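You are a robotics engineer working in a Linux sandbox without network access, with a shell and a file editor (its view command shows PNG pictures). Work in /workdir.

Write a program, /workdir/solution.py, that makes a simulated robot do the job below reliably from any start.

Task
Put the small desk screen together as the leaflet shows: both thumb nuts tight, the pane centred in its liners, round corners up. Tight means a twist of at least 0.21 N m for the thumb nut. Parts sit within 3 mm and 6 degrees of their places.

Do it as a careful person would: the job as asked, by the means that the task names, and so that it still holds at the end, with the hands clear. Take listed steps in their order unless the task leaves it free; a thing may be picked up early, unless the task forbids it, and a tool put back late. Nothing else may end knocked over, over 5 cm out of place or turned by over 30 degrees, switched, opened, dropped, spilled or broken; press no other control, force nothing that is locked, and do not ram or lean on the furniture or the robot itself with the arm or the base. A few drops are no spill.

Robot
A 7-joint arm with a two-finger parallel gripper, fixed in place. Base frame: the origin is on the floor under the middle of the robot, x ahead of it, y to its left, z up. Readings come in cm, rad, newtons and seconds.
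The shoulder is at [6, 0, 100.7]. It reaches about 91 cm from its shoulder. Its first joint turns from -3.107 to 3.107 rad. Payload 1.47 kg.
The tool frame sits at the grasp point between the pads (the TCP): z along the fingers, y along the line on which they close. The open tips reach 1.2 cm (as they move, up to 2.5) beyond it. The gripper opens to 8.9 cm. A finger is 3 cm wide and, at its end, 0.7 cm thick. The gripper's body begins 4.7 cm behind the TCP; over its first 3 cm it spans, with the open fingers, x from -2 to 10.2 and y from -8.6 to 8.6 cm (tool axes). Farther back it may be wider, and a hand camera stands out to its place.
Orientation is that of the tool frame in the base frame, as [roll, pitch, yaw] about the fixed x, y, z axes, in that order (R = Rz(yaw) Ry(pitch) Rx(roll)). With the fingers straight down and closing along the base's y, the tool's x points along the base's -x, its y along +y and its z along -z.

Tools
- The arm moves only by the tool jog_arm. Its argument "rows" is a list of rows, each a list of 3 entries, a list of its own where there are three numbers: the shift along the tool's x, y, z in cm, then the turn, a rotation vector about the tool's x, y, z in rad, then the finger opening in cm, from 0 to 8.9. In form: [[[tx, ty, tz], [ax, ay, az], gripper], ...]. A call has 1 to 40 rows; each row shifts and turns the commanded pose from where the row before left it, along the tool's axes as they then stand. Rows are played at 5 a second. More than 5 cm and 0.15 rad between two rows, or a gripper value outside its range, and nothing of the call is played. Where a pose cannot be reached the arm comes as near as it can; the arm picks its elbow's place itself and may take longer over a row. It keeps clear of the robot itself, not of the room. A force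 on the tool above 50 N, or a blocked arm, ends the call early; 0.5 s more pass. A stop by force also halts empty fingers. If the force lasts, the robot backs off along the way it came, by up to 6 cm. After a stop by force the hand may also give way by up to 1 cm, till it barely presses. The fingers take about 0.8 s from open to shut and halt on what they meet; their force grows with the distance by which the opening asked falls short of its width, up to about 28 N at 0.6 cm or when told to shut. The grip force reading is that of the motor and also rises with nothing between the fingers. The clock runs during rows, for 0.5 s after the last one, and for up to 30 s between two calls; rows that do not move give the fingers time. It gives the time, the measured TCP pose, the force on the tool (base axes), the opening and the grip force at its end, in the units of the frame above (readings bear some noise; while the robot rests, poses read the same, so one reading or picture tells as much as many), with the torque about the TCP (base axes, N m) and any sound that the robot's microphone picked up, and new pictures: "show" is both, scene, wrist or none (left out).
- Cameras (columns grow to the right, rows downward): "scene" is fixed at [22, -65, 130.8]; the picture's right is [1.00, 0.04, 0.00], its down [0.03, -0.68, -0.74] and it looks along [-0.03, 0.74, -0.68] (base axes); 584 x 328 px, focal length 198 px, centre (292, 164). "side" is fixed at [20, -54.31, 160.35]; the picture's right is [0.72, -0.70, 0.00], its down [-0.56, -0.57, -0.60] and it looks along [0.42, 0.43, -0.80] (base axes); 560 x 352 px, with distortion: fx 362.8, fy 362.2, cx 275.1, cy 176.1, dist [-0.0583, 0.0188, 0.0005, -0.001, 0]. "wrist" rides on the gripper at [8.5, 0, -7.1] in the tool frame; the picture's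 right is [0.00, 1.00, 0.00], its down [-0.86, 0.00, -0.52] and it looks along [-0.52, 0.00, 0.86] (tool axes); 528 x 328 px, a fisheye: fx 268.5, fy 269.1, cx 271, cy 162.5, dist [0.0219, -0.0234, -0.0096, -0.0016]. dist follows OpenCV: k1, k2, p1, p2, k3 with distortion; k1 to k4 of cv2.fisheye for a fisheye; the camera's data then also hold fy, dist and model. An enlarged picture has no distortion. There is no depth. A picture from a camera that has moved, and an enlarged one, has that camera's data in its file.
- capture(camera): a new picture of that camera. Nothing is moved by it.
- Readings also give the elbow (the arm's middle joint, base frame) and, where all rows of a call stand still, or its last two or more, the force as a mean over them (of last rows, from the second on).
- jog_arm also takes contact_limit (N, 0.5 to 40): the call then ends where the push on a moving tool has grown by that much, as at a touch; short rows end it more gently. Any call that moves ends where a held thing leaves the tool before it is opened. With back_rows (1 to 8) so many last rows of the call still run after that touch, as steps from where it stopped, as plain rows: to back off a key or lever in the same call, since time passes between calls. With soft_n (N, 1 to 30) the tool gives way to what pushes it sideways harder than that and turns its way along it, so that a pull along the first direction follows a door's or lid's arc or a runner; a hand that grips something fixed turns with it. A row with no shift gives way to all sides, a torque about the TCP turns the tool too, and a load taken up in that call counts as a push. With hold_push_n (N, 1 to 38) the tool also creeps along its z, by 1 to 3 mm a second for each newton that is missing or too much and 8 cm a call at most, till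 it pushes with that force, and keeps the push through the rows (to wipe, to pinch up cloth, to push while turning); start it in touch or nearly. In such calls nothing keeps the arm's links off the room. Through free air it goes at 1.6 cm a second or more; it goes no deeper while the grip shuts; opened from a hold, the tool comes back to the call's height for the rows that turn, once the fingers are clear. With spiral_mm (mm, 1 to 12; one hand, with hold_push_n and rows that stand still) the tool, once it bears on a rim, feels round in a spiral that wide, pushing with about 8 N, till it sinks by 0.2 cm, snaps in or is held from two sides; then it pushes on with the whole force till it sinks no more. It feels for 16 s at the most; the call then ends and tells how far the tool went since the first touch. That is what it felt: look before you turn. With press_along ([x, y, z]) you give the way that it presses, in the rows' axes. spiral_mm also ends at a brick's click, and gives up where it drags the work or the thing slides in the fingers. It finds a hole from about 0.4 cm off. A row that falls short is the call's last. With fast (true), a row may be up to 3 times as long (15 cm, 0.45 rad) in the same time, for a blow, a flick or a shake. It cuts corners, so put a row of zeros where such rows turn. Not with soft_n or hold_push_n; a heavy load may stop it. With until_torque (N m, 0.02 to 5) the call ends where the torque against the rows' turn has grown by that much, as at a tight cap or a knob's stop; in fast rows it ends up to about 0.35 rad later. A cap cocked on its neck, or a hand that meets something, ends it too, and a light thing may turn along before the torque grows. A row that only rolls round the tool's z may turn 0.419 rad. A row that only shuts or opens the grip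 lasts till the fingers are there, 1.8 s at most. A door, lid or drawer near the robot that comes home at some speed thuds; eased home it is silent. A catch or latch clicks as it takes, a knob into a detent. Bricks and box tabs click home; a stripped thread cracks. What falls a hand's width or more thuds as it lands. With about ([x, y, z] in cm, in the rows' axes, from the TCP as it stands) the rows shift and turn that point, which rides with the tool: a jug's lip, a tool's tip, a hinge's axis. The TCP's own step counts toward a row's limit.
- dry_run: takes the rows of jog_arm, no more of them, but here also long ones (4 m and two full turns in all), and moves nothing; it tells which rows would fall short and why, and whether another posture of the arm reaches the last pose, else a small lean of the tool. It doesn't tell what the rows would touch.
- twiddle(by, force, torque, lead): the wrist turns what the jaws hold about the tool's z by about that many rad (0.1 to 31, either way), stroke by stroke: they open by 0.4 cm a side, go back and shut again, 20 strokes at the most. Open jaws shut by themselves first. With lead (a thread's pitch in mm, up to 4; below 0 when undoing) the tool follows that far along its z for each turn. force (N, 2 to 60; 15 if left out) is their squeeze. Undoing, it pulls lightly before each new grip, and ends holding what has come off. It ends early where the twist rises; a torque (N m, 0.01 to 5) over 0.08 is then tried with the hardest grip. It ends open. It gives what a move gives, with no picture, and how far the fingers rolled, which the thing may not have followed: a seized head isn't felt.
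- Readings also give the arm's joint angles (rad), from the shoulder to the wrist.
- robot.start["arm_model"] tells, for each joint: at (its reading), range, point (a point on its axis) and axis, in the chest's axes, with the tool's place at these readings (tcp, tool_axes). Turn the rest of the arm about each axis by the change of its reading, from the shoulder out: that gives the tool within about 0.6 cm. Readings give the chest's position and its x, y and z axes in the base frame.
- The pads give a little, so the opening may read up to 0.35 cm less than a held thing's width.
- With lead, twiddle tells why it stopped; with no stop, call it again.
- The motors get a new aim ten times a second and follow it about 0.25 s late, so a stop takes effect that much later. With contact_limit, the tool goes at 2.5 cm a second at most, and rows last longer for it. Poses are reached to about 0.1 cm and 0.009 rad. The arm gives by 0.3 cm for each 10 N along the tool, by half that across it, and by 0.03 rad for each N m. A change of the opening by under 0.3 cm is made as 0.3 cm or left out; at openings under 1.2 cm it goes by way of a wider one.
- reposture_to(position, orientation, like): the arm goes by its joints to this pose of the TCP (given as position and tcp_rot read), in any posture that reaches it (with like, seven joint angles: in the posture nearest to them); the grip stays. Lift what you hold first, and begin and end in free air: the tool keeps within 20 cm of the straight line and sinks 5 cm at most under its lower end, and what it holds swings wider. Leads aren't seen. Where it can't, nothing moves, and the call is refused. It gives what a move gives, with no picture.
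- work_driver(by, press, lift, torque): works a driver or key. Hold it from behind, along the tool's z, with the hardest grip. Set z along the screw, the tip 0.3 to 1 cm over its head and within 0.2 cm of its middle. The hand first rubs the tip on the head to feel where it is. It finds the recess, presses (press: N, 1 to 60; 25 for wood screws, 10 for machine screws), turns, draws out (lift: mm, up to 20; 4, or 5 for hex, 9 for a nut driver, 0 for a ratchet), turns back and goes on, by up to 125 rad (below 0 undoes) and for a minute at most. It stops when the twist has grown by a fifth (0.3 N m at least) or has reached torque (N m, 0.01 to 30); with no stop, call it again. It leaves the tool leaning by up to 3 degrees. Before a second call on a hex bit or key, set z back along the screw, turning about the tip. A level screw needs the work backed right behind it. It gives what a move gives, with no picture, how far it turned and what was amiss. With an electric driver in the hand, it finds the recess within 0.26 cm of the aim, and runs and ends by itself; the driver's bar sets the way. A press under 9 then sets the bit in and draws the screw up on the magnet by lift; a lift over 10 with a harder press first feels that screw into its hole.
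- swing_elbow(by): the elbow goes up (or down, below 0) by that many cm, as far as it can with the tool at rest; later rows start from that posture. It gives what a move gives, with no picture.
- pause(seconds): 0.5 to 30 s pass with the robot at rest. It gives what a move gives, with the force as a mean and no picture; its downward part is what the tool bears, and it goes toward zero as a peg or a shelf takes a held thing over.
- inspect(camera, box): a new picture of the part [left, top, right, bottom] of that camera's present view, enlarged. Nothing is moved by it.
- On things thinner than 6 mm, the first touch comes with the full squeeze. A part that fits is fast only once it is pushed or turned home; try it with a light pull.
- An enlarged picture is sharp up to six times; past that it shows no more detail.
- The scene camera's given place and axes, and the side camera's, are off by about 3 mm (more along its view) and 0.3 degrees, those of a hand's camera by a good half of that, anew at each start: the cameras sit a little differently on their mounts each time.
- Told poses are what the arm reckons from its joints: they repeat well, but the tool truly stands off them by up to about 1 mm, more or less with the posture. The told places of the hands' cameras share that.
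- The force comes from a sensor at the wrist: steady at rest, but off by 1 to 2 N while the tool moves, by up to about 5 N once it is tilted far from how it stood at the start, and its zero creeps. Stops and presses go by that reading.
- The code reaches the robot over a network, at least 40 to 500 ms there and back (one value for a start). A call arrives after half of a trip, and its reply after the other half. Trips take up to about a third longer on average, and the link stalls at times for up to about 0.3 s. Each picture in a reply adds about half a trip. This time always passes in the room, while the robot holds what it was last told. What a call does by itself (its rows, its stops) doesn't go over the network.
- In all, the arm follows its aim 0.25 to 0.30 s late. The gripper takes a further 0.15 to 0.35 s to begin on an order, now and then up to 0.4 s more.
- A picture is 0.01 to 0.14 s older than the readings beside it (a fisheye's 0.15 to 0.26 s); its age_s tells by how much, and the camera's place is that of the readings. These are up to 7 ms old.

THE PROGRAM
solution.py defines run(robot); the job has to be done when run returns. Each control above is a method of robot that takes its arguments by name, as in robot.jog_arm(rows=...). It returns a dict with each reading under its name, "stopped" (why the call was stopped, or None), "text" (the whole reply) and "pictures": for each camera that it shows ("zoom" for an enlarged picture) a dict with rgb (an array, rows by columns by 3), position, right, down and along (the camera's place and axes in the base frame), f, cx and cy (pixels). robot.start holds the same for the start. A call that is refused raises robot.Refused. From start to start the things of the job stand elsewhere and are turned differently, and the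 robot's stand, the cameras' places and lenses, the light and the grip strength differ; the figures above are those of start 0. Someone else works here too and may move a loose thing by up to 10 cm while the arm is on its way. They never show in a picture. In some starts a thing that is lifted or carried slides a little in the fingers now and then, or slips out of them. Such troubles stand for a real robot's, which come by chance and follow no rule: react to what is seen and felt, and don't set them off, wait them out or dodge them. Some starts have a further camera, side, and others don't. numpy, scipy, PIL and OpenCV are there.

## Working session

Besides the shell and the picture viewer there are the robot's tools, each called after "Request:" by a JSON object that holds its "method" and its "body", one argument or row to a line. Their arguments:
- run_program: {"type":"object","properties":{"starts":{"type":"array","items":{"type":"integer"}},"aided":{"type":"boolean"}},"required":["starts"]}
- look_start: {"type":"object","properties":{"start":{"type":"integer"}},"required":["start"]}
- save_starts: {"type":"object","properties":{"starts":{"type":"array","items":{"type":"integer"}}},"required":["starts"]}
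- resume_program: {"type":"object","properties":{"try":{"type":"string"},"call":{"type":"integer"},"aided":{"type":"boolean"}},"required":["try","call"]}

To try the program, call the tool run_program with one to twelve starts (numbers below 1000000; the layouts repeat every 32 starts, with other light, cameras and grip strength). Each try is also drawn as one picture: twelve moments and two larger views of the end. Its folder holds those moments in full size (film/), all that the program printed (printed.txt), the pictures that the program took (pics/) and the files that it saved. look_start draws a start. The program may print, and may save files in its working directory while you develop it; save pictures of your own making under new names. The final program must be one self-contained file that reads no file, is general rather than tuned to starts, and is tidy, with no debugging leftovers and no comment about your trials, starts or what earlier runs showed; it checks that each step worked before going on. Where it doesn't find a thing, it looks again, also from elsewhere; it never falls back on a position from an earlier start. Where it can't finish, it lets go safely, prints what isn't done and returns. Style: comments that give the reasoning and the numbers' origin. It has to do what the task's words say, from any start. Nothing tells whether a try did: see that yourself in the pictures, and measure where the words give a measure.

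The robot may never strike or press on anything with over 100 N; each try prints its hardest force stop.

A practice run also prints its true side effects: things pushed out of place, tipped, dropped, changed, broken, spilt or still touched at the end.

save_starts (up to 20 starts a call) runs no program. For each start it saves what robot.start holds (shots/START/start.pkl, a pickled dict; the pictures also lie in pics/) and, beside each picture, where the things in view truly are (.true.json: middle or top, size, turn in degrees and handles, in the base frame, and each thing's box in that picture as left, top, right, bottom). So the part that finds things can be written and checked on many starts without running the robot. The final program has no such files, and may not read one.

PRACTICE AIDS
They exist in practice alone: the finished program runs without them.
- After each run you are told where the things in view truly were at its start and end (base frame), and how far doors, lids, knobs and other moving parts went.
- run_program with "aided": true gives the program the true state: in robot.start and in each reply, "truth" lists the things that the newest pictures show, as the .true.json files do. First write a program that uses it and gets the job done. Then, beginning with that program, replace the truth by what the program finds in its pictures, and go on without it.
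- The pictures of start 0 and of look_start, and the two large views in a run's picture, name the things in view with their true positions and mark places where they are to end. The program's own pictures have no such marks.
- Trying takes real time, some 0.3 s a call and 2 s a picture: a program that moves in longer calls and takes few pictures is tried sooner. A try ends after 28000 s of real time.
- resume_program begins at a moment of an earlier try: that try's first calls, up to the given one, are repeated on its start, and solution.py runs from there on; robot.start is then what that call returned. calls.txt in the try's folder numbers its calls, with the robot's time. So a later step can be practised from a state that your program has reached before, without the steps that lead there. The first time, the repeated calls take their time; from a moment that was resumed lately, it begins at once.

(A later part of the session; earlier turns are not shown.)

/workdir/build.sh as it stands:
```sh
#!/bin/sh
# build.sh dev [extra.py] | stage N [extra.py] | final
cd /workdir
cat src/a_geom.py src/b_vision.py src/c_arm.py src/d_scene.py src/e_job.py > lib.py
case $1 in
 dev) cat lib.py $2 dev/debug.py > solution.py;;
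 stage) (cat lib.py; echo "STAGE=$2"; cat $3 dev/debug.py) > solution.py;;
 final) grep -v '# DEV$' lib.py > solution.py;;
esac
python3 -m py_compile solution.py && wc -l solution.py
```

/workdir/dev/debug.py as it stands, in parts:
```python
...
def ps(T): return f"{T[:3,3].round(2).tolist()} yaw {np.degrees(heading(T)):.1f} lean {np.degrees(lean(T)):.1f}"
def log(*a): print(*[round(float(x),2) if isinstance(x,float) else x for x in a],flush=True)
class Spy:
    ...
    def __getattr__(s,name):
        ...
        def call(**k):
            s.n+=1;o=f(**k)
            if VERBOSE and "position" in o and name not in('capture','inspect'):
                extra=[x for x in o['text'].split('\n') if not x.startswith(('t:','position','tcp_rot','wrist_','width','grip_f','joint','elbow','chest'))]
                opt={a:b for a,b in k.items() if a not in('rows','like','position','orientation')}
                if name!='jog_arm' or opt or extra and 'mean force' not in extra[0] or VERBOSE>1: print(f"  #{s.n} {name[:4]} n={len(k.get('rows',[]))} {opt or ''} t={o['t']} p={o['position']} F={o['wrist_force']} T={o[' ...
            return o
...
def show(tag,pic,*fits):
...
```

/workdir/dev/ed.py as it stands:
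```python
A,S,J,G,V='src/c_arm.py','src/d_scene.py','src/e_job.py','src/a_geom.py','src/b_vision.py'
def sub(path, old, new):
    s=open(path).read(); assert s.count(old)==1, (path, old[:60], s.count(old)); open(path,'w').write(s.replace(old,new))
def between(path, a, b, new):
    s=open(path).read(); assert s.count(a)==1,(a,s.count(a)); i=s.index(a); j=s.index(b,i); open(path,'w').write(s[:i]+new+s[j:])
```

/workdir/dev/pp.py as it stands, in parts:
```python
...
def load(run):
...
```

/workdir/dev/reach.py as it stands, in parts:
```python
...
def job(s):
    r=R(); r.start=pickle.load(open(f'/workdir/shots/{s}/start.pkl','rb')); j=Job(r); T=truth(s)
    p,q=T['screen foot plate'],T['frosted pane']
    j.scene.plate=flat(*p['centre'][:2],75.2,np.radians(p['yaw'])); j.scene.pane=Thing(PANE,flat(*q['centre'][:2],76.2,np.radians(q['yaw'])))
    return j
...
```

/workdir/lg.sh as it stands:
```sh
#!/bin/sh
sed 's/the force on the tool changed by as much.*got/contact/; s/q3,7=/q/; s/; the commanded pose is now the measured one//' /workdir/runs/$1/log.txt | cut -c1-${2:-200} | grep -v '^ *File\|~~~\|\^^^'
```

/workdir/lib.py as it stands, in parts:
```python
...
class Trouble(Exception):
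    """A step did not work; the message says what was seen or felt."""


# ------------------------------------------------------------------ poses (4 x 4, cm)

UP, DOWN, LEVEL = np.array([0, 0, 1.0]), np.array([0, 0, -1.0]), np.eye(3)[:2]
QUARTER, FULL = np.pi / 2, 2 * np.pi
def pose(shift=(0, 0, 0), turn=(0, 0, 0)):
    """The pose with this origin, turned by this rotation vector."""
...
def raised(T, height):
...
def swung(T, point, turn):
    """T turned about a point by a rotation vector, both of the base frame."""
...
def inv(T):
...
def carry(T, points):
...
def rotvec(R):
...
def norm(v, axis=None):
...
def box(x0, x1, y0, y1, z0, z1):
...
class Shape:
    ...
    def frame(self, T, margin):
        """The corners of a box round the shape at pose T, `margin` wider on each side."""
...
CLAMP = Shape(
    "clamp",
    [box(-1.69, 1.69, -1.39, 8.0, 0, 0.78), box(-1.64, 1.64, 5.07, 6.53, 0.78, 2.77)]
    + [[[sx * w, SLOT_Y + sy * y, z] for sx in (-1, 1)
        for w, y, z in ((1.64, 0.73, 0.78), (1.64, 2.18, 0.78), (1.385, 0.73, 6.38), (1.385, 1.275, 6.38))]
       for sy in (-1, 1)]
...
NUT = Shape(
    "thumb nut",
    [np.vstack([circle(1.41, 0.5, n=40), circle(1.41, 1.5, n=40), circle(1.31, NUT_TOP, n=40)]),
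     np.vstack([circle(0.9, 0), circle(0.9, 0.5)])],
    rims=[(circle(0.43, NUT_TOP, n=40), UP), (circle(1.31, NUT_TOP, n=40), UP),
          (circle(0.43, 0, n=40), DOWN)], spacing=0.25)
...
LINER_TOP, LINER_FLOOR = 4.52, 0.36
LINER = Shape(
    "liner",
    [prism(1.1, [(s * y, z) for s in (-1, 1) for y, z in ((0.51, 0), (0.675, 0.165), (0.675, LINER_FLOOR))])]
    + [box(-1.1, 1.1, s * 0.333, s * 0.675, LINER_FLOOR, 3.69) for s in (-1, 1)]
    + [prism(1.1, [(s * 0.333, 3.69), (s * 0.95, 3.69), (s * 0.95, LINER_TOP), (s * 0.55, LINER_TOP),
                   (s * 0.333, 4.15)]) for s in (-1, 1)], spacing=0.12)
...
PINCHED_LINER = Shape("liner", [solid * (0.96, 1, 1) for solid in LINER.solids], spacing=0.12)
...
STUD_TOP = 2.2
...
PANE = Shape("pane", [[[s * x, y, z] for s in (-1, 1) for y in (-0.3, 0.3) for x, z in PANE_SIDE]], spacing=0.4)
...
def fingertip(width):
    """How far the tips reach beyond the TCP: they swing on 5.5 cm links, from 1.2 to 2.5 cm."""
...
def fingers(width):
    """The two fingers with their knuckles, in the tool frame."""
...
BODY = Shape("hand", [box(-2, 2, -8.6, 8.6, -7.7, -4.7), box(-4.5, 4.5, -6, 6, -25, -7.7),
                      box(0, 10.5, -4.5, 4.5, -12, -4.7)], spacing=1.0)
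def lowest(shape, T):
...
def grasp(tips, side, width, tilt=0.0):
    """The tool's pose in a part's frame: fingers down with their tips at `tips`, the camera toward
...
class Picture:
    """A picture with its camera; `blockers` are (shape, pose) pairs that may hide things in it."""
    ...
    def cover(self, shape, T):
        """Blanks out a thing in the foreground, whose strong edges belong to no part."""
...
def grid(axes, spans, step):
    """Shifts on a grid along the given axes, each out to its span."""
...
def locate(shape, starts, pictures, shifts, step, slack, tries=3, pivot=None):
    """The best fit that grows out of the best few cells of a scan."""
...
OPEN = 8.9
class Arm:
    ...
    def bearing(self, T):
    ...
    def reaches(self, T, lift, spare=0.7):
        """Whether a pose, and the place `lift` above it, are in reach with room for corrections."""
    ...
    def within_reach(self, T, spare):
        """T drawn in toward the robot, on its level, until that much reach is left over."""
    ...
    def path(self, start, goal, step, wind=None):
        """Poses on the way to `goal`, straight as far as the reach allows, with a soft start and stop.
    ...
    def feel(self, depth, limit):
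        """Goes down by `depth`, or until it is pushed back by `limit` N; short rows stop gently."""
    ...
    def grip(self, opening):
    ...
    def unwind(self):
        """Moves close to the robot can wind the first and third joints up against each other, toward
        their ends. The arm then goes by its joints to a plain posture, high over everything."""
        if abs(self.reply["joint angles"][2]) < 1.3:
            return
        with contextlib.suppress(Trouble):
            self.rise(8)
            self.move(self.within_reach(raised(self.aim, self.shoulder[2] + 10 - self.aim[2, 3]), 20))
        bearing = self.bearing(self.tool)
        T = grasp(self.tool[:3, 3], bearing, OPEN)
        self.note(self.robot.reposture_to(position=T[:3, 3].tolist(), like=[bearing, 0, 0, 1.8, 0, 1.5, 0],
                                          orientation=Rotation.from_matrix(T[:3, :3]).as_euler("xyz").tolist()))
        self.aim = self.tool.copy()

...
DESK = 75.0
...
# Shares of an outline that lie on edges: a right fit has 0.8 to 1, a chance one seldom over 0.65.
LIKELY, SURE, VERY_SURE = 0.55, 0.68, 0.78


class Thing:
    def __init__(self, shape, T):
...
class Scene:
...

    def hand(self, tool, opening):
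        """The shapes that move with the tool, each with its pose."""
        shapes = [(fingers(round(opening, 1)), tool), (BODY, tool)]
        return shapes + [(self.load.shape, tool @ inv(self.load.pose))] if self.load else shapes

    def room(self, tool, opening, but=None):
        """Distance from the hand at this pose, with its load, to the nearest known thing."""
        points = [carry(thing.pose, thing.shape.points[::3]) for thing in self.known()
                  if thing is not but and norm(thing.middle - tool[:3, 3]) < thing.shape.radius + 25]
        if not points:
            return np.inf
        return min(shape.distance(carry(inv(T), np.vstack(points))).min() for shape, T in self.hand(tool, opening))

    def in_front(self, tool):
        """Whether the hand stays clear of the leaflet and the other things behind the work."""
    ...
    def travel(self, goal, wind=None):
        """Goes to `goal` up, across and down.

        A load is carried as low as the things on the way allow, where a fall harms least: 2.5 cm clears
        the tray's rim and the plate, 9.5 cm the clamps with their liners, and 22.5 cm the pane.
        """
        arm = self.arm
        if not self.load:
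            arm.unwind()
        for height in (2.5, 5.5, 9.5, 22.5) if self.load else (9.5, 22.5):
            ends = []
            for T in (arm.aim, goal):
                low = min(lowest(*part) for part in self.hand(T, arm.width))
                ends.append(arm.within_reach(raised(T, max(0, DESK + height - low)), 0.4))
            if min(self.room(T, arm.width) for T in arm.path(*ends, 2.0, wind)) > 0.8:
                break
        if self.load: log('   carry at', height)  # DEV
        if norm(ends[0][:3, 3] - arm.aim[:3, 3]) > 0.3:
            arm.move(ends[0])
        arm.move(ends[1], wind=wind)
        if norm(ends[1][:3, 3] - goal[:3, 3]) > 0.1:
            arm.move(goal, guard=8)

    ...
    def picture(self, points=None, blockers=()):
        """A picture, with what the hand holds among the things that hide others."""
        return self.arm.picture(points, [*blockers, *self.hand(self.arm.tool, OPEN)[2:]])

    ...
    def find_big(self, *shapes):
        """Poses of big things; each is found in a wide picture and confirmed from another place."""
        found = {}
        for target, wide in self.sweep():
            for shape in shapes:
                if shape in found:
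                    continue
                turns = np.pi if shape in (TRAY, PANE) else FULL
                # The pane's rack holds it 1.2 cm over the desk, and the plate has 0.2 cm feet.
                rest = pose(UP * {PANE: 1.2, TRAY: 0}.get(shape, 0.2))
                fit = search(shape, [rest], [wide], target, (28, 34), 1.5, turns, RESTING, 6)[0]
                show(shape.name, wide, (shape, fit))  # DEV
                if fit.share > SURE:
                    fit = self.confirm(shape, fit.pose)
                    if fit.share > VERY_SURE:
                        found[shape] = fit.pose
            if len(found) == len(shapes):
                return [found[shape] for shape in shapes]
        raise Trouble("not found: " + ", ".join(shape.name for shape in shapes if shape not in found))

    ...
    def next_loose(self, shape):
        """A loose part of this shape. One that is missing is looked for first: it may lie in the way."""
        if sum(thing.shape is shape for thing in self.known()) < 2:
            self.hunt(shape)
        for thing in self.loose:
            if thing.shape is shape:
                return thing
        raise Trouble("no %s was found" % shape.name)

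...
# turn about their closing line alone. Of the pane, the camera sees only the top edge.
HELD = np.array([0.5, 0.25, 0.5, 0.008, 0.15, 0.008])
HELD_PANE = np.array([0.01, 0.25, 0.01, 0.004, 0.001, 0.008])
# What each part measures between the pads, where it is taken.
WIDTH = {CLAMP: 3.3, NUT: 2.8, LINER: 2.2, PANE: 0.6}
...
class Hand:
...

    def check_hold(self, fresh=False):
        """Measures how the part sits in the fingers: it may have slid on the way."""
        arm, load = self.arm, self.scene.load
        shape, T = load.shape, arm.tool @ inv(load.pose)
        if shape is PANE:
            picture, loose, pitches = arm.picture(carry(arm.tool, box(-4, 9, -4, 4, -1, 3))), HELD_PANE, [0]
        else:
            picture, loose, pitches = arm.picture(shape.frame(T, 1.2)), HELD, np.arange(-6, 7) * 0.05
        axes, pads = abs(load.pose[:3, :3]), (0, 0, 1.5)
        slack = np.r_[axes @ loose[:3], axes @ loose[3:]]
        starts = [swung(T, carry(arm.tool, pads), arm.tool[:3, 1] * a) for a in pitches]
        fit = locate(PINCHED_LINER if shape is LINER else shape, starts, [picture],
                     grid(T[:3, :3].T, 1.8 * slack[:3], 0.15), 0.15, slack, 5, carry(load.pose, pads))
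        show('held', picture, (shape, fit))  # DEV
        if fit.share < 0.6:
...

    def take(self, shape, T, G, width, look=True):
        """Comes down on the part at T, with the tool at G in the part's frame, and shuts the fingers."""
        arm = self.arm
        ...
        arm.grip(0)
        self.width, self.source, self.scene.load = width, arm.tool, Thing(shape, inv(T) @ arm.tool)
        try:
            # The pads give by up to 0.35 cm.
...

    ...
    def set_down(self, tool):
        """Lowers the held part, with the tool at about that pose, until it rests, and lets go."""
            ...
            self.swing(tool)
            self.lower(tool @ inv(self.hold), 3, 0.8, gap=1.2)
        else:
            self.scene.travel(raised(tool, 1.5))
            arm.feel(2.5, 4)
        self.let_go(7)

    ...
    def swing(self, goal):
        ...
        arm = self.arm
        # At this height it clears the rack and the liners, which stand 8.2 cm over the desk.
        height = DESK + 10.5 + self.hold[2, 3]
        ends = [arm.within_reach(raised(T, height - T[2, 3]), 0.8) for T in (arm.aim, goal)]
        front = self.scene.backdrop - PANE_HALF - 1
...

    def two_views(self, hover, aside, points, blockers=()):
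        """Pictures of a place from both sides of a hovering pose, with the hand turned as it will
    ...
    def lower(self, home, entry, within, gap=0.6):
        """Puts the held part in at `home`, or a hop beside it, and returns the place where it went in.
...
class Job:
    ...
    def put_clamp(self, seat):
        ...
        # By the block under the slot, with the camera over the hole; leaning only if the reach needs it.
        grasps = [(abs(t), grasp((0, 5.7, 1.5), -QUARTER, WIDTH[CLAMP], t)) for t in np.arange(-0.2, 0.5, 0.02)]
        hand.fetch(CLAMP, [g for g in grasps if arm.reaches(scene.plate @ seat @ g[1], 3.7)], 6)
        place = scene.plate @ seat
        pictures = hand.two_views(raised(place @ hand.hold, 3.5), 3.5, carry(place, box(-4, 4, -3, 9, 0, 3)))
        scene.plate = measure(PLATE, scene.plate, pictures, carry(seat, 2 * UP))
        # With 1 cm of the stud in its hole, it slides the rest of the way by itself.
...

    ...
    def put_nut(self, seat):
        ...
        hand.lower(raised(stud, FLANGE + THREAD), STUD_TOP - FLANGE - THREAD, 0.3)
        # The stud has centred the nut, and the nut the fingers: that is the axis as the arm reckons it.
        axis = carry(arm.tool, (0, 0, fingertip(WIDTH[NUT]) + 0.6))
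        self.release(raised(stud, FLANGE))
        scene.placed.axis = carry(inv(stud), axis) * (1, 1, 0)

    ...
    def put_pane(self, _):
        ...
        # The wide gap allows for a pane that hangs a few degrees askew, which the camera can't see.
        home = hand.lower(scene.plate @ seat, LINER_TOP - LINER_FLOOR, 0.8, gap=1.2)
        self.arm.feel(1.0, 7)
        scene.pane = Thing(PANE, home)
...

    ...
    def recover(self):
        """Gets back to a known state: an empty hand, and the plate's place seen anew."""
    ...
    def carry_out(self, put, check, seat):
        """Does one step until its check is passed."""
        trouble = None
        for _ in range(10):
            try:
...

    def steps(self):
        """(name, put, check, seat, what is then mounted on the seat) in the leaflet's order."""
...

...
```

View /workdir/v.png

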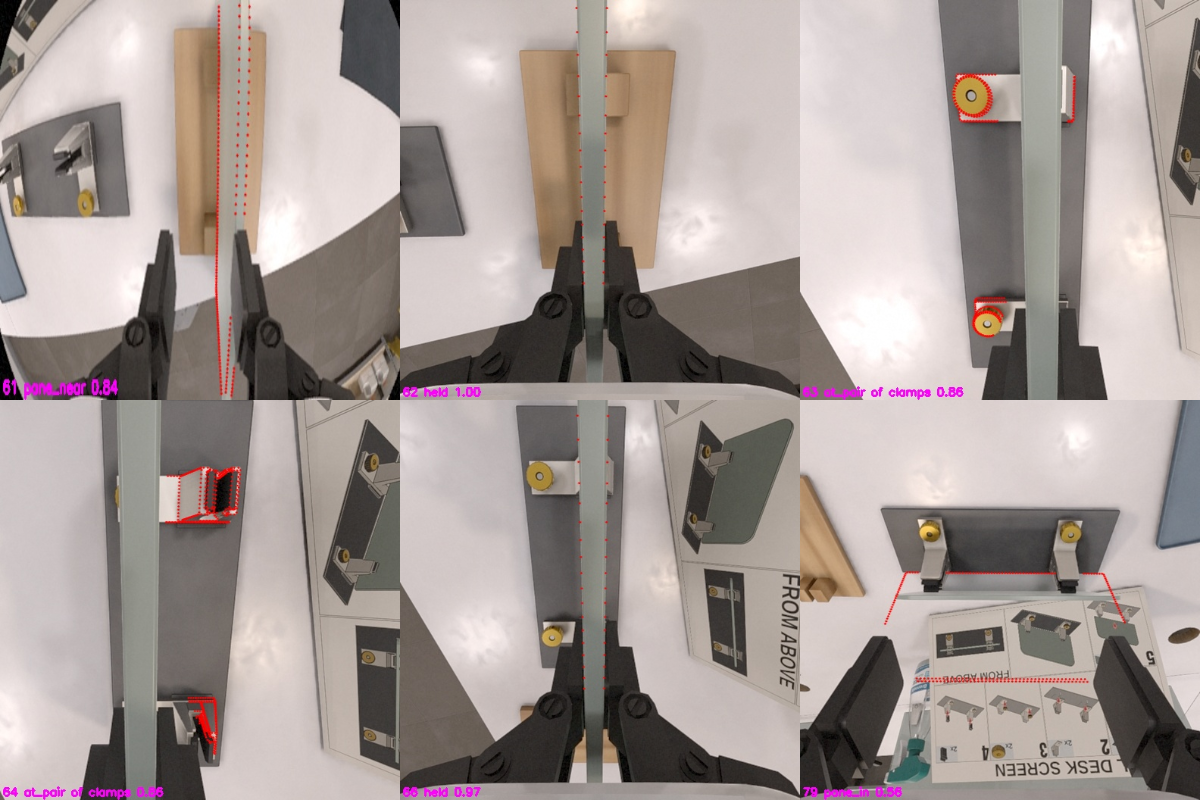

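```bash
cd /workdir && ./lg.sh 019_start9 150 | grep -A16 -m1 'pane_in' | grep FIT; cat dev/pp.py; for s in 3 12 20; do echo == $s; grep -h 'HOP\|Trouble' runs/019_start$s/log.txt | tr '\n' ';' | sed 's/  */ /g'; echo; done; ./lg.sh 019_start20 170 | grep -v '^t: ' | grep -B4 -A12 -m1 Trouble
```

```text
FIT 79 pane_in pane [71.99, -16.39, 80.02] yaw -105.5 lean 0.6 share 0.56 n 195
FIT 80 foot plate foot plate [69.56, -16.14, 75.77] yaw 74.3 lean 0.2 share 0.41 n 1185
FIT 81 foot plate foot plate [69.61, -16.0, 75.18] yaw -105.2 lean 0.0 share 0.62 n 1806
FIT 82 foot plate foot plate [93.28, -28.89, 75.16] yaw 89.4 lean 0.0 share 0.44 n 1587
FIT 83 foot plate foot plate [89.34, -9.83, 75.14] yaw -92.9 lean 0.0 share 0.53 n 1331
FIT 84 foot plate foot plate [69.7, -16.05, 75.22] yaw -105.3 lean 0.0 share 0.54 n 1778
FIT 85 foot plate foot plate [74.48, 80.35, 75.31] yaw -179.8 lean 0.0 share 0.52 n 1491
FIT 86 foot plate foot plate [59.3, -47.22, 75.21] yaw -6.2 lean 0.0 share 0.28 n 1826
FIT 87 foot plate foot plate [69.2, -16.38, 75.09] yaw -105.3 lean 0.1 share 0.86 n 1259
FIT 88 foot plate foot plate [69.6, -16.08, 75.32] yaw -105.2 lean 0.0 share 0.47 n 884
FIT 89 foot plate foot plate [50.68, 61.44, 75.22] yaw 89.6 lean 0.0 share 0.27 n 1381
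FIT 90 foot plate foot plate [69.61, -16.09, 75.4] yaw -105.2 lean 0.1 share 0.49 n 878
import pickle,sys
sys.path.insert(0,'/workdir')
from lib import *
SH={s.name:s for s in globals().values() if isinstance(s,Shape)}
np.set_printoptions(precision=2,suppress=True,linewidth=200)
def ps(T): return f"{T[:3,3].round(2).tolist()} yaw {np.degrees(heading(T)):.1f} lean {np.degrees(lean(T)):.1f}"
def load(run):
    out=[]
    for p in pickle.load(open(f'/workdir/runs/{run}/pics.pkl','rb')):
        P=Picture(p['data'],[(SH[n] if n in SH else fingers(round(p['width'],1)),T) for n,T in p['blockers']]);P.tool=p['tool'];P.rec=p;P.tag=p['tag'];out.append(P)
    return out
== 3
 HOP [0. 0.] left 0.18; HOP [0. 0.] left 0.08; HOP [0. 0.] left -0.1; HOP [0. 0.] left -0.12; HOP [0. 0.] left 0.13; HOP [0. 0.] left -0.05; HOP [0. 0.] left -0.05;
== 12
 HOP [ 0. -0.] left 0.17; HOP [0. 0.] left 0.45; HOP [0. 0.] left 0.06; HOP [-0. 0.] left -0.03; HOP [0. 0.] left 0.01; HOP [0. 0.] left -0.06; HOP [0. 0.] left -0.14;
== 20
 HOP [0. 0.] left 0.38; HOP [ 0. -0.] left 0.34; HOP [0. 0.] left 0.23;Trouble: the part slipped out of the fingers.; HOP [ 0. -0.] left -0.11; HOP [-0. 0.] left 0.13; HOP [ 0. -0.] left 3.47; HOP [0. 0.1] left 0.15; HOP [0. 0.] left -0.09;
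   in hand change [ 0.07 -0.18  0.03] [-0.24 -0.3   0.04]
  #163 jog_ n=3 {'contact_limit': 12} t=627.6 p=[63.26, 14.34, 79.24] F=[0.7, -1.2, -0.5] T=[0.18, 0.09, -0.02] w=2.81 g=27.9 q0.1,0.2,0.3 
   carry at 2.5
  #165 jog_ n=28  t=630.6 p=[65.56, 10.3, 81.48] F=[0.4, -1.0, 0.1] T=[0.13, 0.04, -0.01] w=0.0 g=18.8 q-0.0,0.3,-0.2 ['stopped in row 7: the held thing left the tool']
Trouble: the part slipped out of the fingers.
FIT 38 foot plate foot plate [70.41, -19.94, 75.01] yaw 79.2 lean 0.1 share 0.89 n 1473
FIT 39 examine thumb nut [64.69, 12.25, 75.3] yaw 2.4 lean 0.4 share 0.96 n 363
FIT 40 examine thumb nut [64.69, 12.25, 75.3] yaw 2.4 lean 0.4 share 0.96 n 363
  #177 jog_ n=9 {'contact_limit': 8} t=652.2 p=[64.7, 12.24, 81.88] F=[0.7, -1.2, 0.2] T=[0.17, 0.09, -0.01] w=4.0 g=0.1 q0.2,0.0,0.2 
FIT 41 thumb nut thumb nut [64.64, 12.23, 75.22] yaw 2.4 lean 0.1 share 0.96 n 186
  #180 jog_ n=9 {'contact_limit': 6} t=656.0 p=[64.65, 12.23, 78.32] F=[0.6, -1.3, 0.2] T=[0.18, 0.07, -0.01] w=4.0 g=0.1 q0.2,0.0,0.2 
FIT 42 held thumb nut [64.63, 12.23, 75.23] yaw 2.4 lean 0.3 share 0.99 n 130
   in hand change [ 0.09 -0.12 -0.  ] [ 0.09 -0.27  0.04]
  #183 jog_ n=3 {'contact_limit': 12} t=659.3 p=[64.65, 12.17, 79.32] F=[0.5, -0.9, -0.3] T=[0.12, 0.05, -0.01] w=2.73 g=27.9 q0.2,0.0,0.2 
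   carry at 2.5
FIT 43 at_clamp clamp [75.63, -10.65, 75.6] yaw 79.8 lean 0.1 share 0.63 n 591
FIT 44 at_clamp clamp [75.63, -10.65, 75.6] yaw 79.8 lean 0.1 share 0.63 n 591
```

```bash
cd /workdir && python3 - <<'E'
import cv2,glob,numpy as np
r='019_start9'
f=lambda n: cv2.resize(cv2.imread(glob.glob(f'runs/{r}/o{n:03d}_*')[0]),(528,528))
cv2.imwrite('v.png',np.hstack([f(n) for n in (80,88)]))
E
cat > /tmp/t.py <<'E'
import sys; sys.path.insert(0,'/workdir/dev')
from pp import *
import lib, pickle
for run in ('019_start3','019_start12','019_start20','019_start9'):
    k=0
    for i,p in enumerate(pickle.load(open(f'/workdir/runs/{run}/pics.pkl','rb'))):
        if p['tag']=='held' and p['fits'][0][0]=='pane' and k<3:
            k+=1
            P=Picture(p['data']); P.cover(fingers(round(p['width'],1)),p['tool']); T=p['fits'][0][1]
            res=[]
            for dz in (0,1,2.5):
                T0=raised(T,dz)
                f=locate(PANE,[raised(T0,-h) for h in np.arange(-0.6,3.3,0.3)],[P],grid([T[:3,1]],[0.31],0.1),0.1,(0.01,0.25,1,0.001,0.1,0.008),5,(0,0,14))
                d=inv(T@pose((0,0,14)))@f.pose@pose((0,0,14)); res.append((d[2,3].round(2),np.degrees(rotvec(d))[1].round(1),round(f.share,2)))
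            print(run,i,np.array(res).tolist(),p['fits'][0][2])
E
python3 /tmp/t.py
```

```text
019_start3 54 [[0.41, -2.9, 1.0], [0.41, -2.9, 1.0], [0.41, -2.9, 1.0]] 1.0
019_start3 57 [[0.28, -2.8, 1.0], [0.28, -2.7, 1.0], [0.28, -2.7, 1.0]] 1.0
019_start12 60 [[0.25, 0.9, 1.0], [0.25, 0.9, 1.0], [0.25, 0.9, 1.0]] 0.9545454545454546
019_start12 63 [[0.25, 0.2, 1.0], [0.25, 0.2, 1.0], [0.25, 0.2, 1.0]] 0.9722222222222222
019_start20 64 [[0.22, -1.4, 0.95], [0.34, -2.1, 0.93], [0.51, -3.2, 0.93]] 0.9259259259259259
019_start20 67 [[0.4, -1.7, 1.0], [0.41, -1.7, 1.0], [0.46, -2.2, 1.0]] 0.9814814814814815
019_start9 62 [[0.2, -1.0, 1.0], [0.2, -1.0, 1.0], [0.2, -1.0, 1.0]] 1.0
019_start9 65 [[0.15, -0.7, 1.0], [0.15, -0.8, 1.0], [0.15, -0.8, 1.0]] 0.9722222222222222
019_start9 66 [[0.19, -1.3, 0.97], [0.18, -1.2, 0.97], [0.18, -1.2, 0.97]] 0.9722222222222222
```

View /workdir/v.png

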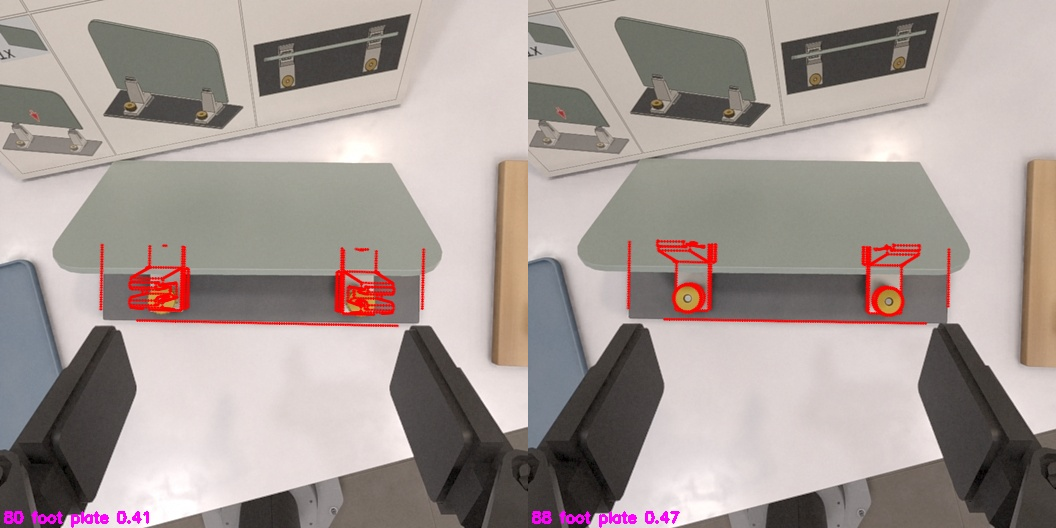

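```bash
cd /workdir && for f in runs/01[6-9]*/log.txt; do awk -v f=$f '/FIT .* held/{part=$4" "$5} /left the tool/&&/#/{print f, part, $1,$2,$3,$4,$5,$6,$7,$8} /in hand change/{line=$0; gsub(/[\[\]]/," ",line); n=split(line,a," "); if (a[4]^2+a[6]^2>0.09 || a[8]^2>4) print f, "CHANGE", part, a[4],a[5],a[6],a[7],a[8],a[9]} /not seen in the fingers/{print f,"NOTSEEN",part}' $f; done | cut -c6-170
```

```text
016_start1/log.txt CHANGE clamp [64.7, -0.19 0.08 0.25 0.03 3.08 -0.26
016_start1/log.txt CHANGE clamp [71.43, 0.16 -0.03 -0.22 -0.31 -2.97 0.07
016_start1/log.txt CHANGE clamp [64.84, -0.22 0.15 0.35 0.19 3.88 -0.18
016_start1/log.txt CHANGE clamp [76.18, 0.21 -0.03 -0.28 -0.41 -4.4 0.
016_start3/log.txt CHANGE clamp [63.4, -0.08 0.02 -0.1 0.08 2.24 -0.17
016_start4/log.txt CHANGE clamp [67.41, -0.29 0.2 0.47 0.64 5.8 -0.28
016_start4/log.txt CHANGE clamp [62.95, 0.08 -0.06 -0.87 -0.81 1.58 0.29
016_start5/log.txt CHANGE pane [60.05, -0.22 0.14 0.24 0.05 -0.18 -0.15
016_start5/log.txt CHANGE pane [71.49, 0.27 0.05 -0.51 -0.23 -9.43 -1.12
016_start6/log.txt CHANGE pane [49.59, 0.16 0.02 0.35 0.22 1.12 0.19
017_start0/log.txt CHANGE clamp [68.52, -0.21 -0. -0.19 0.11 4.31 0.24
017_start0/log.txt CHANGE clamp [68.07, -0.15 -0. -0.29 0.03 6.12 0.09
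017_start11/log.txt CHANGE clamp [57.44, -0.24 -0.04 0.44 -0.66 5.03 -0.03
017_start13/log.txt CHANGE clamp [66.27, -0.03 -0.03 0.44 0.47 1.22 -0.92
017_start14/log.txt clamp [63.35, #20 jog_ n=5 t=54.1 p=[69.04, 26.92, 88.84] F=[-0.1,
017_start14/log.txt clamp [60.68, #43 jog_ n=5 t=113.0 p=[66.11, 32.7, 88.59] F=[0.0,
017_start14/log.txt CHANGE clamp [64.22, -0.17 0.06 0.22 -0.02 2.68 -0.07
017_start14/log.txt CHANGE clamp [62.9, 0.11 -0. -0.13 0.01 -2.51 -0.05
017_start14/log.txt thumb nut #114 jog_ n=26 t=258.3 p=[53.9, 9.86, 87.61] F=[-0.2,
018_start0/log.txt CHANGE liner [72.98, 0.09 -0. -0.35 -0.18 -1.59 0.19
018_start1/log.txt CHANGE clamp [64.74, -0.1 0.2 0.2 -0. 2.31 -0.45
018_start14/log.txt CHANGE clamp [55.95, -0.14 0. -0.08 0.13 2.98 0.08
018_start14/log.txt CHANGE liner [68.52, 0.1 0.03 -0.46 -0.9 0.32 0.64
018_start3/log.txt CHANGE clamp [71.37, -0.16 0.01 -0.18 0.08 4.56 -0.05
018_start3/log.txt liner [58.37, #309 jog_ n=24 t=1459.4 p=[58.58, -3.11, 90.22] F=[-0.1,
018_start3/log.txt CHANGE liner [60.77, 0.19 0.01 -0.34 0.38 -2.74 -0.67
018_start3/log.txt pane [68.67, #402 jog_ n=11 t=1748.1 p=[51.96, -12.78, 104.47] F=[0.0,
018_start8/log.txt CHANGE clamp [60.38, 0.14 -0. -1.08 0.04 -1.46 0.21
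018_start8/log.txt clamp [60.25, #49 jog_ n=40 t=113.0 p=[64.06, 5.06, 84.54] F=[-0.3,
018_start9/log.txt CHANGE clamp [65.86, -0.15 0.13 0.2 -0.04 2.09 -0.31
018_start9/log.txt CHANGE clamp [62.55, 0.11 -0.02 -0.14 -0.25 -2.13 -0.
019_start12/log.txt CHANGE clamp [63.94, -0.11 0.03 0.24 0.42 2.21 -0.06
019_start20/log.txt thumb nut #165 jog_ n=28 t=630.6 p=[65.56, 10.3, 81.48] F=[0.4,
019_start3/log.txt CHANGE clamp [71.2, -0.24 -0.02 -0.37 -0.13 6.65 0.06
019_start8/log.txt NOTSEEN clamp [61.01,
```

```bash
cd /workdir && python3 - <<'E'
exec(open('dev/ed.py').read())
sub(G,'''    """A step did not work; the message says what was seen or felt."""
''','''    """A step did not work; the message says what was seen or felt."""


class Lost(Trouble):
    """A thing was looked for all over the desk, in vain."""
''')
sub(S,'raise Trouble("not found: "','raise Lost("not found: "')
sub(S,'raise Trouble("no %s was found"','raise Lost("no %s was found"')
sub(S,'''LIKELY, SURE, VERY_SURE = 0.55, 0.68, 0.78
''','''LIKELY, SURE, VERY_SURE = 0.55, 0.68, 0.78
# How far a part may slide down between the pads and still be held: about half of the depth of its grasp.
SLIDE = {CLAMP: 2.5, NUT: 0.5, LINER: 0.5, PANE: 2.5}
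''')
between(S,'    def hand(self, tool, opening):','    def room','''    def hand(self, tool, opening):
        """The shapes that move with the tool, each with its pose; a load also where it may slide to."""
        shapes = [(fingers(round(opening, 1)), tool), (BODY, tool)]
        if self.load:
            shape, T = self.load.shape, tool @ inv(self.load.pose)
            shapes += [(shape, T), (shape, raised(T, -SLIDE[shape]))]
        return shapes

''')
sub(S,'self.hand(self.arm.tool, OPEN)[2:]]','self.hand(self.arm.tool, OPEN)[2:3]]')
sub(S,'''where a fall harms least: 2.5 cm clears
        the tray's rim and the plate, 9.5 cm the clamps with their liners, and 22.5 cm the pane.''','''where a fall harms least: 2 cm clears
        the tray's rim and the plate, 4 cm the studs, 9.5 cm the clamps with their liners, 22.5 cm the pane.''')
sub(S,'(2.5, 5.5, 9.5, 22.5)','(2, 4, 6, 9.5, 22.5)')
sub(J,'HELD_PANE = np.array([0.01, 0.25, 0.01, 0.004, 0.001, 0.008])','HELD_PANE = np.array([0.01, 0.25, 0.01, 0.001, 0.001, 0.008])')
between(J,'    def check_hold(self','    def take(self','''    def fit_hold(self, slide):
        """The held part's fit, as far as `slide` below where it should hang, and the hold that it gives."""
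        arm, shape, hold = self.arm, self.scene.load.shape, self.hold
        if shape is PANE:
            # The height of its top edge shows only in that edge's apparent width: it is tried step by step.
            points, loose, pitch, step = carry(arm.tool, box(-4, 9, -4, 4, -1, 3)), HELD_PANE, 0, 0.3
        else:
            points, loose, pitch, step = shape.frame(arm.tool @ inv(hold), 1.2 + slide), HELD, 0.3 + slide / 4, 1.2
        picture = arm.picture(points)
        T, axes, pads = picture.tool @ inv(hold), abs(hold[:3, :3]), (0, 0, 1.5)
        slack = np.r_[axes @ loose[:3], axes @ loose[3:]]
        starts = [raised(swung(T, carry(picture.tool, pads), picture.tool[:3, 1] * angle), -drop)
                  for drop in np.arange(0, slide + 0.01, step) for angle in np.arange(-pitch, pitch + 0.01, 0.05)]
        fit = locate(PINCHED_LINER if shape is LINER else shape, starts, [picture],
                     grid(T[:3, :3].T, 1.8 * slack[:3], 0.15), 0.15, slack, 5, carry(hold, pads))
        show('held', picture, (shape, fit))  # DEV
        return fit.share, inv(fit.pose) @ picture.tool

    def check_hold(self, fresh=False):
        """Measures how the part sits in the fingers: it may have slid on the way."""
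        load = self.scene.load
        share, hold = self.fit_hold(0)
        if share < VERY_SURE and not fresh:
            share_slid, hold_slid = self.fit_hold(SLIDE[load.shape])
            if share_slid > share + 0.1:
                share, hold = share_slid, hold_slid
        if share < 0.6:
            raise Trouble("the %s is not seen in the fingers" % load.shape.name)
        change = inv(load.pose) @ hold
        log('   in hand change', change[:3, 3], np.degrees(rotvec(change)))  # DEV
        # The black liner is measured best while it still stands; later only a real slide counts.
        if fresh or load.shape is not LINER or norm(change[:3, 3]) > 0.3 or norm(rotvec(change)) > 0.04:
            load.pose = hold

''')
sub(J,'''        self.width, self.source, self.scene.load = width, arm.tool, Thing(shape, inv(T) @ arm.tool)
''','''        # The flat pads set the part square to the hand, however well the hand met its aim.
        hold = G.copy()
        hold[:3, 3] = carry(inv(T), arm.tool[:3, 3])
        self.width, self.source, self.scene.load = width, arm.tool, Thing(shape, hold)
''')
sub(J,'''            self.scene.travel(raised(tool, 1.5))
            arm.feel(2.5, 4)
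''','''            with contextlib.suppress(Trouble):
                self.scene.travel(arm.within_reach(raised(tool, 1.5 + SLIDE[self.scene.load.shape]), 0.3))
            arm.feel(max(0, arm.aim[2, 3] - tool[2, 3]) + 1, 4)
''')
sub(J,'''        # At this height it clears the rack and the liners, which stand 8.2 cm over the desk.
        height = DESK + 10.5 + self.hold[2, 3]
''','''        # The liners stand 8.2 cm over the desk, and the rack less.
        height = DESK + 9 + SLIDE[PANE] + self.hold[2, 3]
''')
sub(J,'''        grasps = [(abs(t), grasp((0, 5.7, 1.5), -QUARTER, WIDTH[CLAMP], t)) for t in np.arange(-0.2, 0.5, 0.02)]
''','''        grasps = [(abs(t), grasp((0, 5.7, 0.9 + 1.2 * abs(t)), -QUARTER, WIDTH[CLAMP], t))
                  for t in np.arange(-0.2, 0.5, 0.02)]
''')
sub(J,'''        pictures = hand.two_views(raised(place @ hand.hold, 3.5), 3.5, carry(place, box(-4, 4, -3, 9, 0, 3)))
''','''        hover = raised(place @ hand.hold, STUD_TOP + SLIDE[CLAMP] + 0.8)
        pictures = hand.two_views(hover, 3.5, carry(place, box(-4, 4, -3, 9, 0, 3)))
''')
sub(J,'''        # The stud has centred the nut, and the nut the fingers: that is the axis as the arm reckons it.
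        axis = carry(arm.tool, (0, 0, fingertip(WIDTH[NUT]) + 0.6))
''','''        # The nut is on the stud, and midway between the pads: that is the axis as the arm reckons it.
        axis = carry(arm.tool, inv(hand.hold)[:3, 3] * (1, 0, 1))
''')
between(J,'        trouble = None\n        for _ in range(10):','    def steps(self)','''        trouble, tries = None, 10
        while tries > 0:
            tries -= 1
            try:
                if trouble:
                    self.recover()
                    trouble = None
                if not self.scene.placed:
                    put(seat)
                if check(seat):
                    self.scene.placed = None
                    return
            except Trouble as error:
                print("Trouble: %s." % error)
                log(self.arm.reply['text'].replace('\\n', ' | '))  # DEV
                trouble = error
                # A search of the whole desk is worth one repeat, no more.
                tries -= 4 * isinstance(error, Lost)
        raise trouble or Trouble("the part could not be made to sit right")

''')
E
./build.sh dev && cat > /tmp/t.py <<'E'
import sys,time; sys.path.insert(0,'/workdir/dev')
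from reach import *
import lib,pickle
lib.show=lambda *a:None; lib.log=print
def test(run,i,ref,shape):
    pk=pickle.load(open(f'/workdir/runs/{run}/pics.pkl','rb')); p=pk[i]; j=job(0)
    P=Picture(p['data']); P.tool=p['tool']; P.cover(fingers(round(p['width'],1)),p['tool'])
    j.arm.tool=p['tool']; j.arm.picture=lambda *a: P
    hold=inv(pk[ref]['fits'][0][1])@pk[ref]['tool']
    return j,hold
for run,i,ref in (('019_start8',17,14),('019_start16',20,18),('019_start16',19,18)):
    j,hold=test(run,i,ref,CLAMP); j.scene.load=Thing(CLAMP,hold); t=time.time()
    print(run,i,j.hand.fit_hold(0)[0],j.hand.fit_hold(2.5)[0],time.time()-t)
    try: j.hand.check_hold()
    except Trouble as e: print(e)
for run,i in (('019_start3',57),('019_start12',63),('019_start20',67),('019_start9',65)):
  for dz in (0,0.5,0.8,1.2,2.2):
    j,hold=test(run,i,i,PANE); j.scene.load=Thing(PANE,pose((0,0,-dz))@hold)
    print(run,dz,round(j.hand.fit_hold(0)[0],2),end=' ')
    try: j.hand.check_hold()
    except Trouble as e: print(e)
E
python3 /tmp/t.py
```

```text
1686 solution.py
019_start8 17 0.32764505119453924 0.3693379790940767 1.7694921493530273
the clamp is not seen in the fingers
019_start16 20 0.5953307392996109 0.890295358649789 1.4456820487976074
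   in hand change [-0.09  0.09 -2.62] [-0.84 -1.78  0.05]
019_start16 19 0.3333333333333333 0.4248927038626609 1.389787197113037
the clamp is not seen in the fingers
019_start3 0 1.0    in hand change [ 0.  0. -0.] [ 0.  0. -0.]
019_start3 0.5 0.76    in hand change [ 0.13  0.01 -0.28] [ 0.02  0.01 -0.05]
019_start3 0.8 0.52    in hand change [ 0.26  0.01 -0.55] [ 0.02  0.01 -0.05]
019_start3 1.2 0.6    in hand change [ 0.52 -0.   -1.08] [ 0.  0. -0.]
019_start3 2.2 0.26    in hand change [ 1.04 -0.01 -2.16] [-0.01 -0.01  0.03]
019_start12 0 1.0    in hand change [-0.    0.    0.02] [-0.01 -0.05 -0.03]
019_start12 0.5 0.86    in hand change [ 0.   -0.04 -0.01] [-0.02  0.    0.32]
019_start12 0.8 0.85    in hand change [-0.    0.01  0.01] [-0.   -0.03 -0.01]
019_start12 1.2 0.64    in hand change [ 0.09  0.01 -1.18] [-0.01 -0.05 -0.03]
019_start12 2.2 0.44    in hand change [ 0.16  0.01 -2.08] [-0.   -0.03 -0.06]
019_start20 0 0.98    in hand change [-0. -0.  0.] [ 0.   -0.01  0.01]
019_start20 0.5 1.0    in hand change [ 0.  0. -0.] [ 0.    0.01 -0.01]
019_start20 0.8 1.0    in hand change [ 0.01  0.01 -0.01] [ 0.03  0.01 -0.06]
019_start20 1.2 0.8    in hand change [ 0.01  0.64 -0.02] [-1.09 -0.01 -0.93]
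019_start20 2.2 0.75    in hand change [ 1.5  -0.02 -1.86] [-0.01 -0.01  0.03]
019_start9 0 0.97    in hand change [-0.    0.    0.01] [-0.   -0.02 -0.  ]
019_start9 0.5 0.72    in hand change [ 0.1   0.01 -0.57] [-0.01 -0.03  0.01]
019_start9 0.8 0.5    in hand change [ 0.15  0.01 -0.87] [-0.01 -0.03  0.01]
019_start9 1.2 0.61    in hand change [ 0.15  0.01 -0.91] [ 0.02  0.04 -0.04]
019_start9 2.2 0.41    in hand change [ 0.4   0.03 -2.35] [ 0.   -0.03 -0.06]
```

```bash
cd /workdir && python3 - <<'E'
exec(open('dev/ed.py').read())
sub(S,'SLIDE = {CLAMP: 2.5,','SLIDE = {CLAMP: 3.0,')
sub(J,'def fit_hold(self, slide):','def fit_hold(self, slide, fresh=False):')
sub(J,'''        picture = arm.picture(points)
''','''        # Along the closing line the part can't move: what the first fit finds there is the camera's error.
        loose = loose + (0, 0.2 * fresh, 0, 0, 0, 0)
        picture = arm.picture(points)
''')
sub(J,'share, hold = self.fit_hold(0)','share, hold = self.fit_hold(0, fresh)')
sub(J,'HELD = np.array([0.5, 0.25,','HELD = np.array([0.5, 0.05,')
sub(J,'HELD_PANE = np.array([0.01, 0.25,','HELD_PANE = np.array([0.01, 0.05,')
sub(J,'LINER_TOP - LINER_FLOOR, 0.8, gap=1.2)','LINER_TOP - LINER_FLOOR, 1.3, gap=1.2)')
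sub(J,'self.lower(tool @ inv(self.hold), 3, 0.8, gap=1.2)','self.lower(tool @ inv(self.hold), 3, 1.3, gap=1.2)')
sub(J,'self.arm.feel(1.0, 7)','self.arm.feel(1.5, 7)')
E
./build.sh dev; python3 /tmp/t.py | cut -c1-100
```

```text
1688 solution.py
019_start8 17 0.26991150442477874 0.3724137931034483 0.6799314022064209
the clamp is not seen in the fingers
019_start16 20 0.58203125 0.8991596638655462 0.6060471534729004
   in hand change [-0.08  0.07 -2.64] [-0.94 -1.92  0.09]
019_start16 19 0.20361990950226244 0.2557077625570776 0.5854487419128418
the clamp is not seen in the fingers
019_start3 0 1.0    in hand change [ 0.  0. -0.] [ 0.  0. -0.]
019_start3 0.5 0.76    in hand change [ 0.13  0.01 -0.28] [ 0.03  0.01 -0.04]
019_start3 0.8 0.52    in hand change [ 0.26  0.01 -0.55] [ 0.03  0.01 -0.04]
019_start3 1.2 0.6    in hand change [ 0.52 -0.   -1.08] [ 0.01  0.   -0.  ]
019_start3 2.2 0.5    in hand change [ 1.04 -0.01 -2.16] [-0.01 -0.01  0.03]
019_start12 0 1.0    in hand change [0.   0.   0.02] [-0.01 -0.04 -0.03]
019_start12 0.5 0.97    in hand change [ 0.   -0.03 -0.  ] [-0.03 -0.01  0.26]
019_start12 0.8 0.85    in hand change [0.   0.01 0.01] [-0.   -0.03 -0.01]
019_start12 1.2 0.67    in hand change [ 0.09  0.01 -1.18] [-0.   -0.05 -0.03]
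019_start12 2.2 0.53    in hand change [ 0.16  0.01 -2.08] [-0.   -0.03 -0.06]
019_start20 0 0.98    in hand change [-0.  0.  0.] [ 0.01 -0.    0.  ]
019_start20 0.5 1.0    in hand change [ 0.  0. -0.] [ 0.01  0.01 -0.01]
019_start20 0.8 0.98    in hand change [ 0.    0.01 -0.01] [ 0.05  0.01 -0.05]
019_start20 1.2 0.83    in hand change [ 0.    0.03 -0.01] [ 0.07  0.01 -0.01]
019_start20 2.2 0.56    in hand change [ 1.5  -0.02 -1.86] [-0.01 -0.01  0.03]
019_start9 0 0.97    in hand change [-0.    0.    0.01] [-0.   -0.02 -0.  ]
019_start9 0.5 0.69    in hand change [ 0.1   0.01 -0.58] [-0.01 -0.03  0.01]
019_start9 0.8 0.67    in hand change [ 0.15  0.01 -0.88] [-0.02 -0.03  0.05]
019_start9 1.2 0.58    in hand change [ 0.15  0.01 -0.9 ] [ 0.01  0.04 -0.02]
019_start9 2.2 0.41    in hand change [ 0.4   0.03 -2.35] [ 0.   -0.03 -0.04]
```

```bash
cd /workdir && for s in 3 8 9 16 20 12; do d=runs/019_start$s; echo $s $(stat -c %y $d/o000* | cut -c12-19) $(stat -c %y $d/log.txt | cut -c12-19) $(stat -c %y $d/film.png| cut -c12-19); done; ls -la --time-style=full-iso runs/019_start12/pics | sed -n '4p;$p'; grep -n 'twid' runs/019_start12/log.txt | sed -n '1p;2p;3p;$p' | cut -c1-120; grep -c twid runs/019_start12/log.txt; du -sh runs; df -h . | tail -1
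```

```text
3 06:56:49 07:19:38 00:00:00
8 06:57:15 07:01:27 00:00:00
9 06:56:49 08:43:47 00:00:00
16 06:56:43 07:01:41 00:00:00
20 06:57:13 07:22:17 00:00:00
12 06:56:49 07:19:32 00:00:00
-rw-r--r-- 1 agent agent    194 1970-01-01 00:00:00.000000000 +0000 000_scene.json
-rw-r--r-- 1 agent agent 338711 1970-01-01 00:00:00.000000000 +0000 349_zoom.png
86:  #87 twid n=0 {'by': 1.8, 'lead': np.float64(1.25), 'torque': 0.3} t=184.6 p=[67.59, -4.4, 80.89] F=[0.3, -0.1, 0.0]
87:  #89 twid n=0 {'by': 1.8, 'lead': np.float64(1.25), 'torque': 0.3} t=196.9 p=[67.6, -4.4, 80.8] F=[0.2, -0.2, 0.2] T
88:  #91 twid n=0 {'by': 1.8, 'lead': np.float64(1.25), 'torque': 0.3} t=208.8 p=[67.59, -4.42, 80.78] F=[0.1, -0.1, 0.1
151:  #196 twid n=0 {'by': 1.8, 'lead': np.float64(1.25), 'torque': 0.3} t=764.2 p=[64.5, -24.34, 80.15] F=[0.6, 0.1, 0.
44
2.2G	runs
/dev/vda        252G  3.7G   78G   5% /
```

```bash
cd /workdir && python3 - <<'E'
exec(open('dev/ed.py').read())
sub('dev/debug.py','''            s.n+=1;o=f(**k)
''','''            s.n+=1;o=f(**k)
            if o.get('t',0)>globals().get('TMAX',2000): raise RuntimeError('dev time limit')
''')
import pickle
table={}
plan={0:('liner',1),2:('liner',2),4:('liner',3),5:('liner',4),7:('liner',5),12:('liner',6),6:('nut',1),9:('nut',2),11:('nut',3),1:('clamp',1),13:('clamp',2),17:('clamp',3)}
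for s,v in plan.items(): table[tuple(round(x) for x in pickle.load(open(f'shots/{s}/start.pkl','rb'))['position'])]=v
open('dev/drop.py','w').write('TMAX=1000\nTABLE=%r\n'%table+'''
def dev_extra(job,steps):
    p=np.array(job.robot.start['position']); kind,seed=TABLE[min(TABLE,key=lambda k:norm(p-k))]
    rng=np.random.default_rng(seed); arm,scene,hand=job.arm,job.scene,job.hand; count=[0]
    def drop(*a,**k):
        count[0]+=1; log('FETCHED',count[0],'t',arm.reply['t'])
        shape=scene.load.shape
        if count[0]>3:
            hand.set_down(hand.source); raise RuntimeError('done')
        while True:
            f=rng.uniform(0.1,0.9); spot=(1-f)*scene.tray[:3,3]+f*scene.plate[:3,3]+np.r_[rng.uniform(-8,0),0,0]
            tool=grasp(spot+6*UP,arm.bearing(pose(spot))+rng.uniform(-1,1),3,0)
            amount={'liner':0.7,'nut':1.1,'clamp':0.9}[kind]
            tool=tool@pose(turn=[(0,amount,0),(amount,0,0),(-amount,0,0)][rng.integers(3)])
            low=min(lowest(*part) for part in scene.hand(tool,6)[:3]); tool=raised(tool,DESK+3.5-low)
            if arm.reaches(tool,8) and scene.room(tool,6)>0.3 and scene.in_front(tool): break
        scene.travel(tool); arm.grip(6); log('DROPPED at',ps(tool@inv(hand.hold)))
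        raise Trouble('forced drop')
    hand.two_views=drop
    return [steps[{'clamp':0,'nut':2,'liner':4}[kind]]]
''')
E
./build.sh dev dev/drop.py
```

```text
1711 solution.py
```

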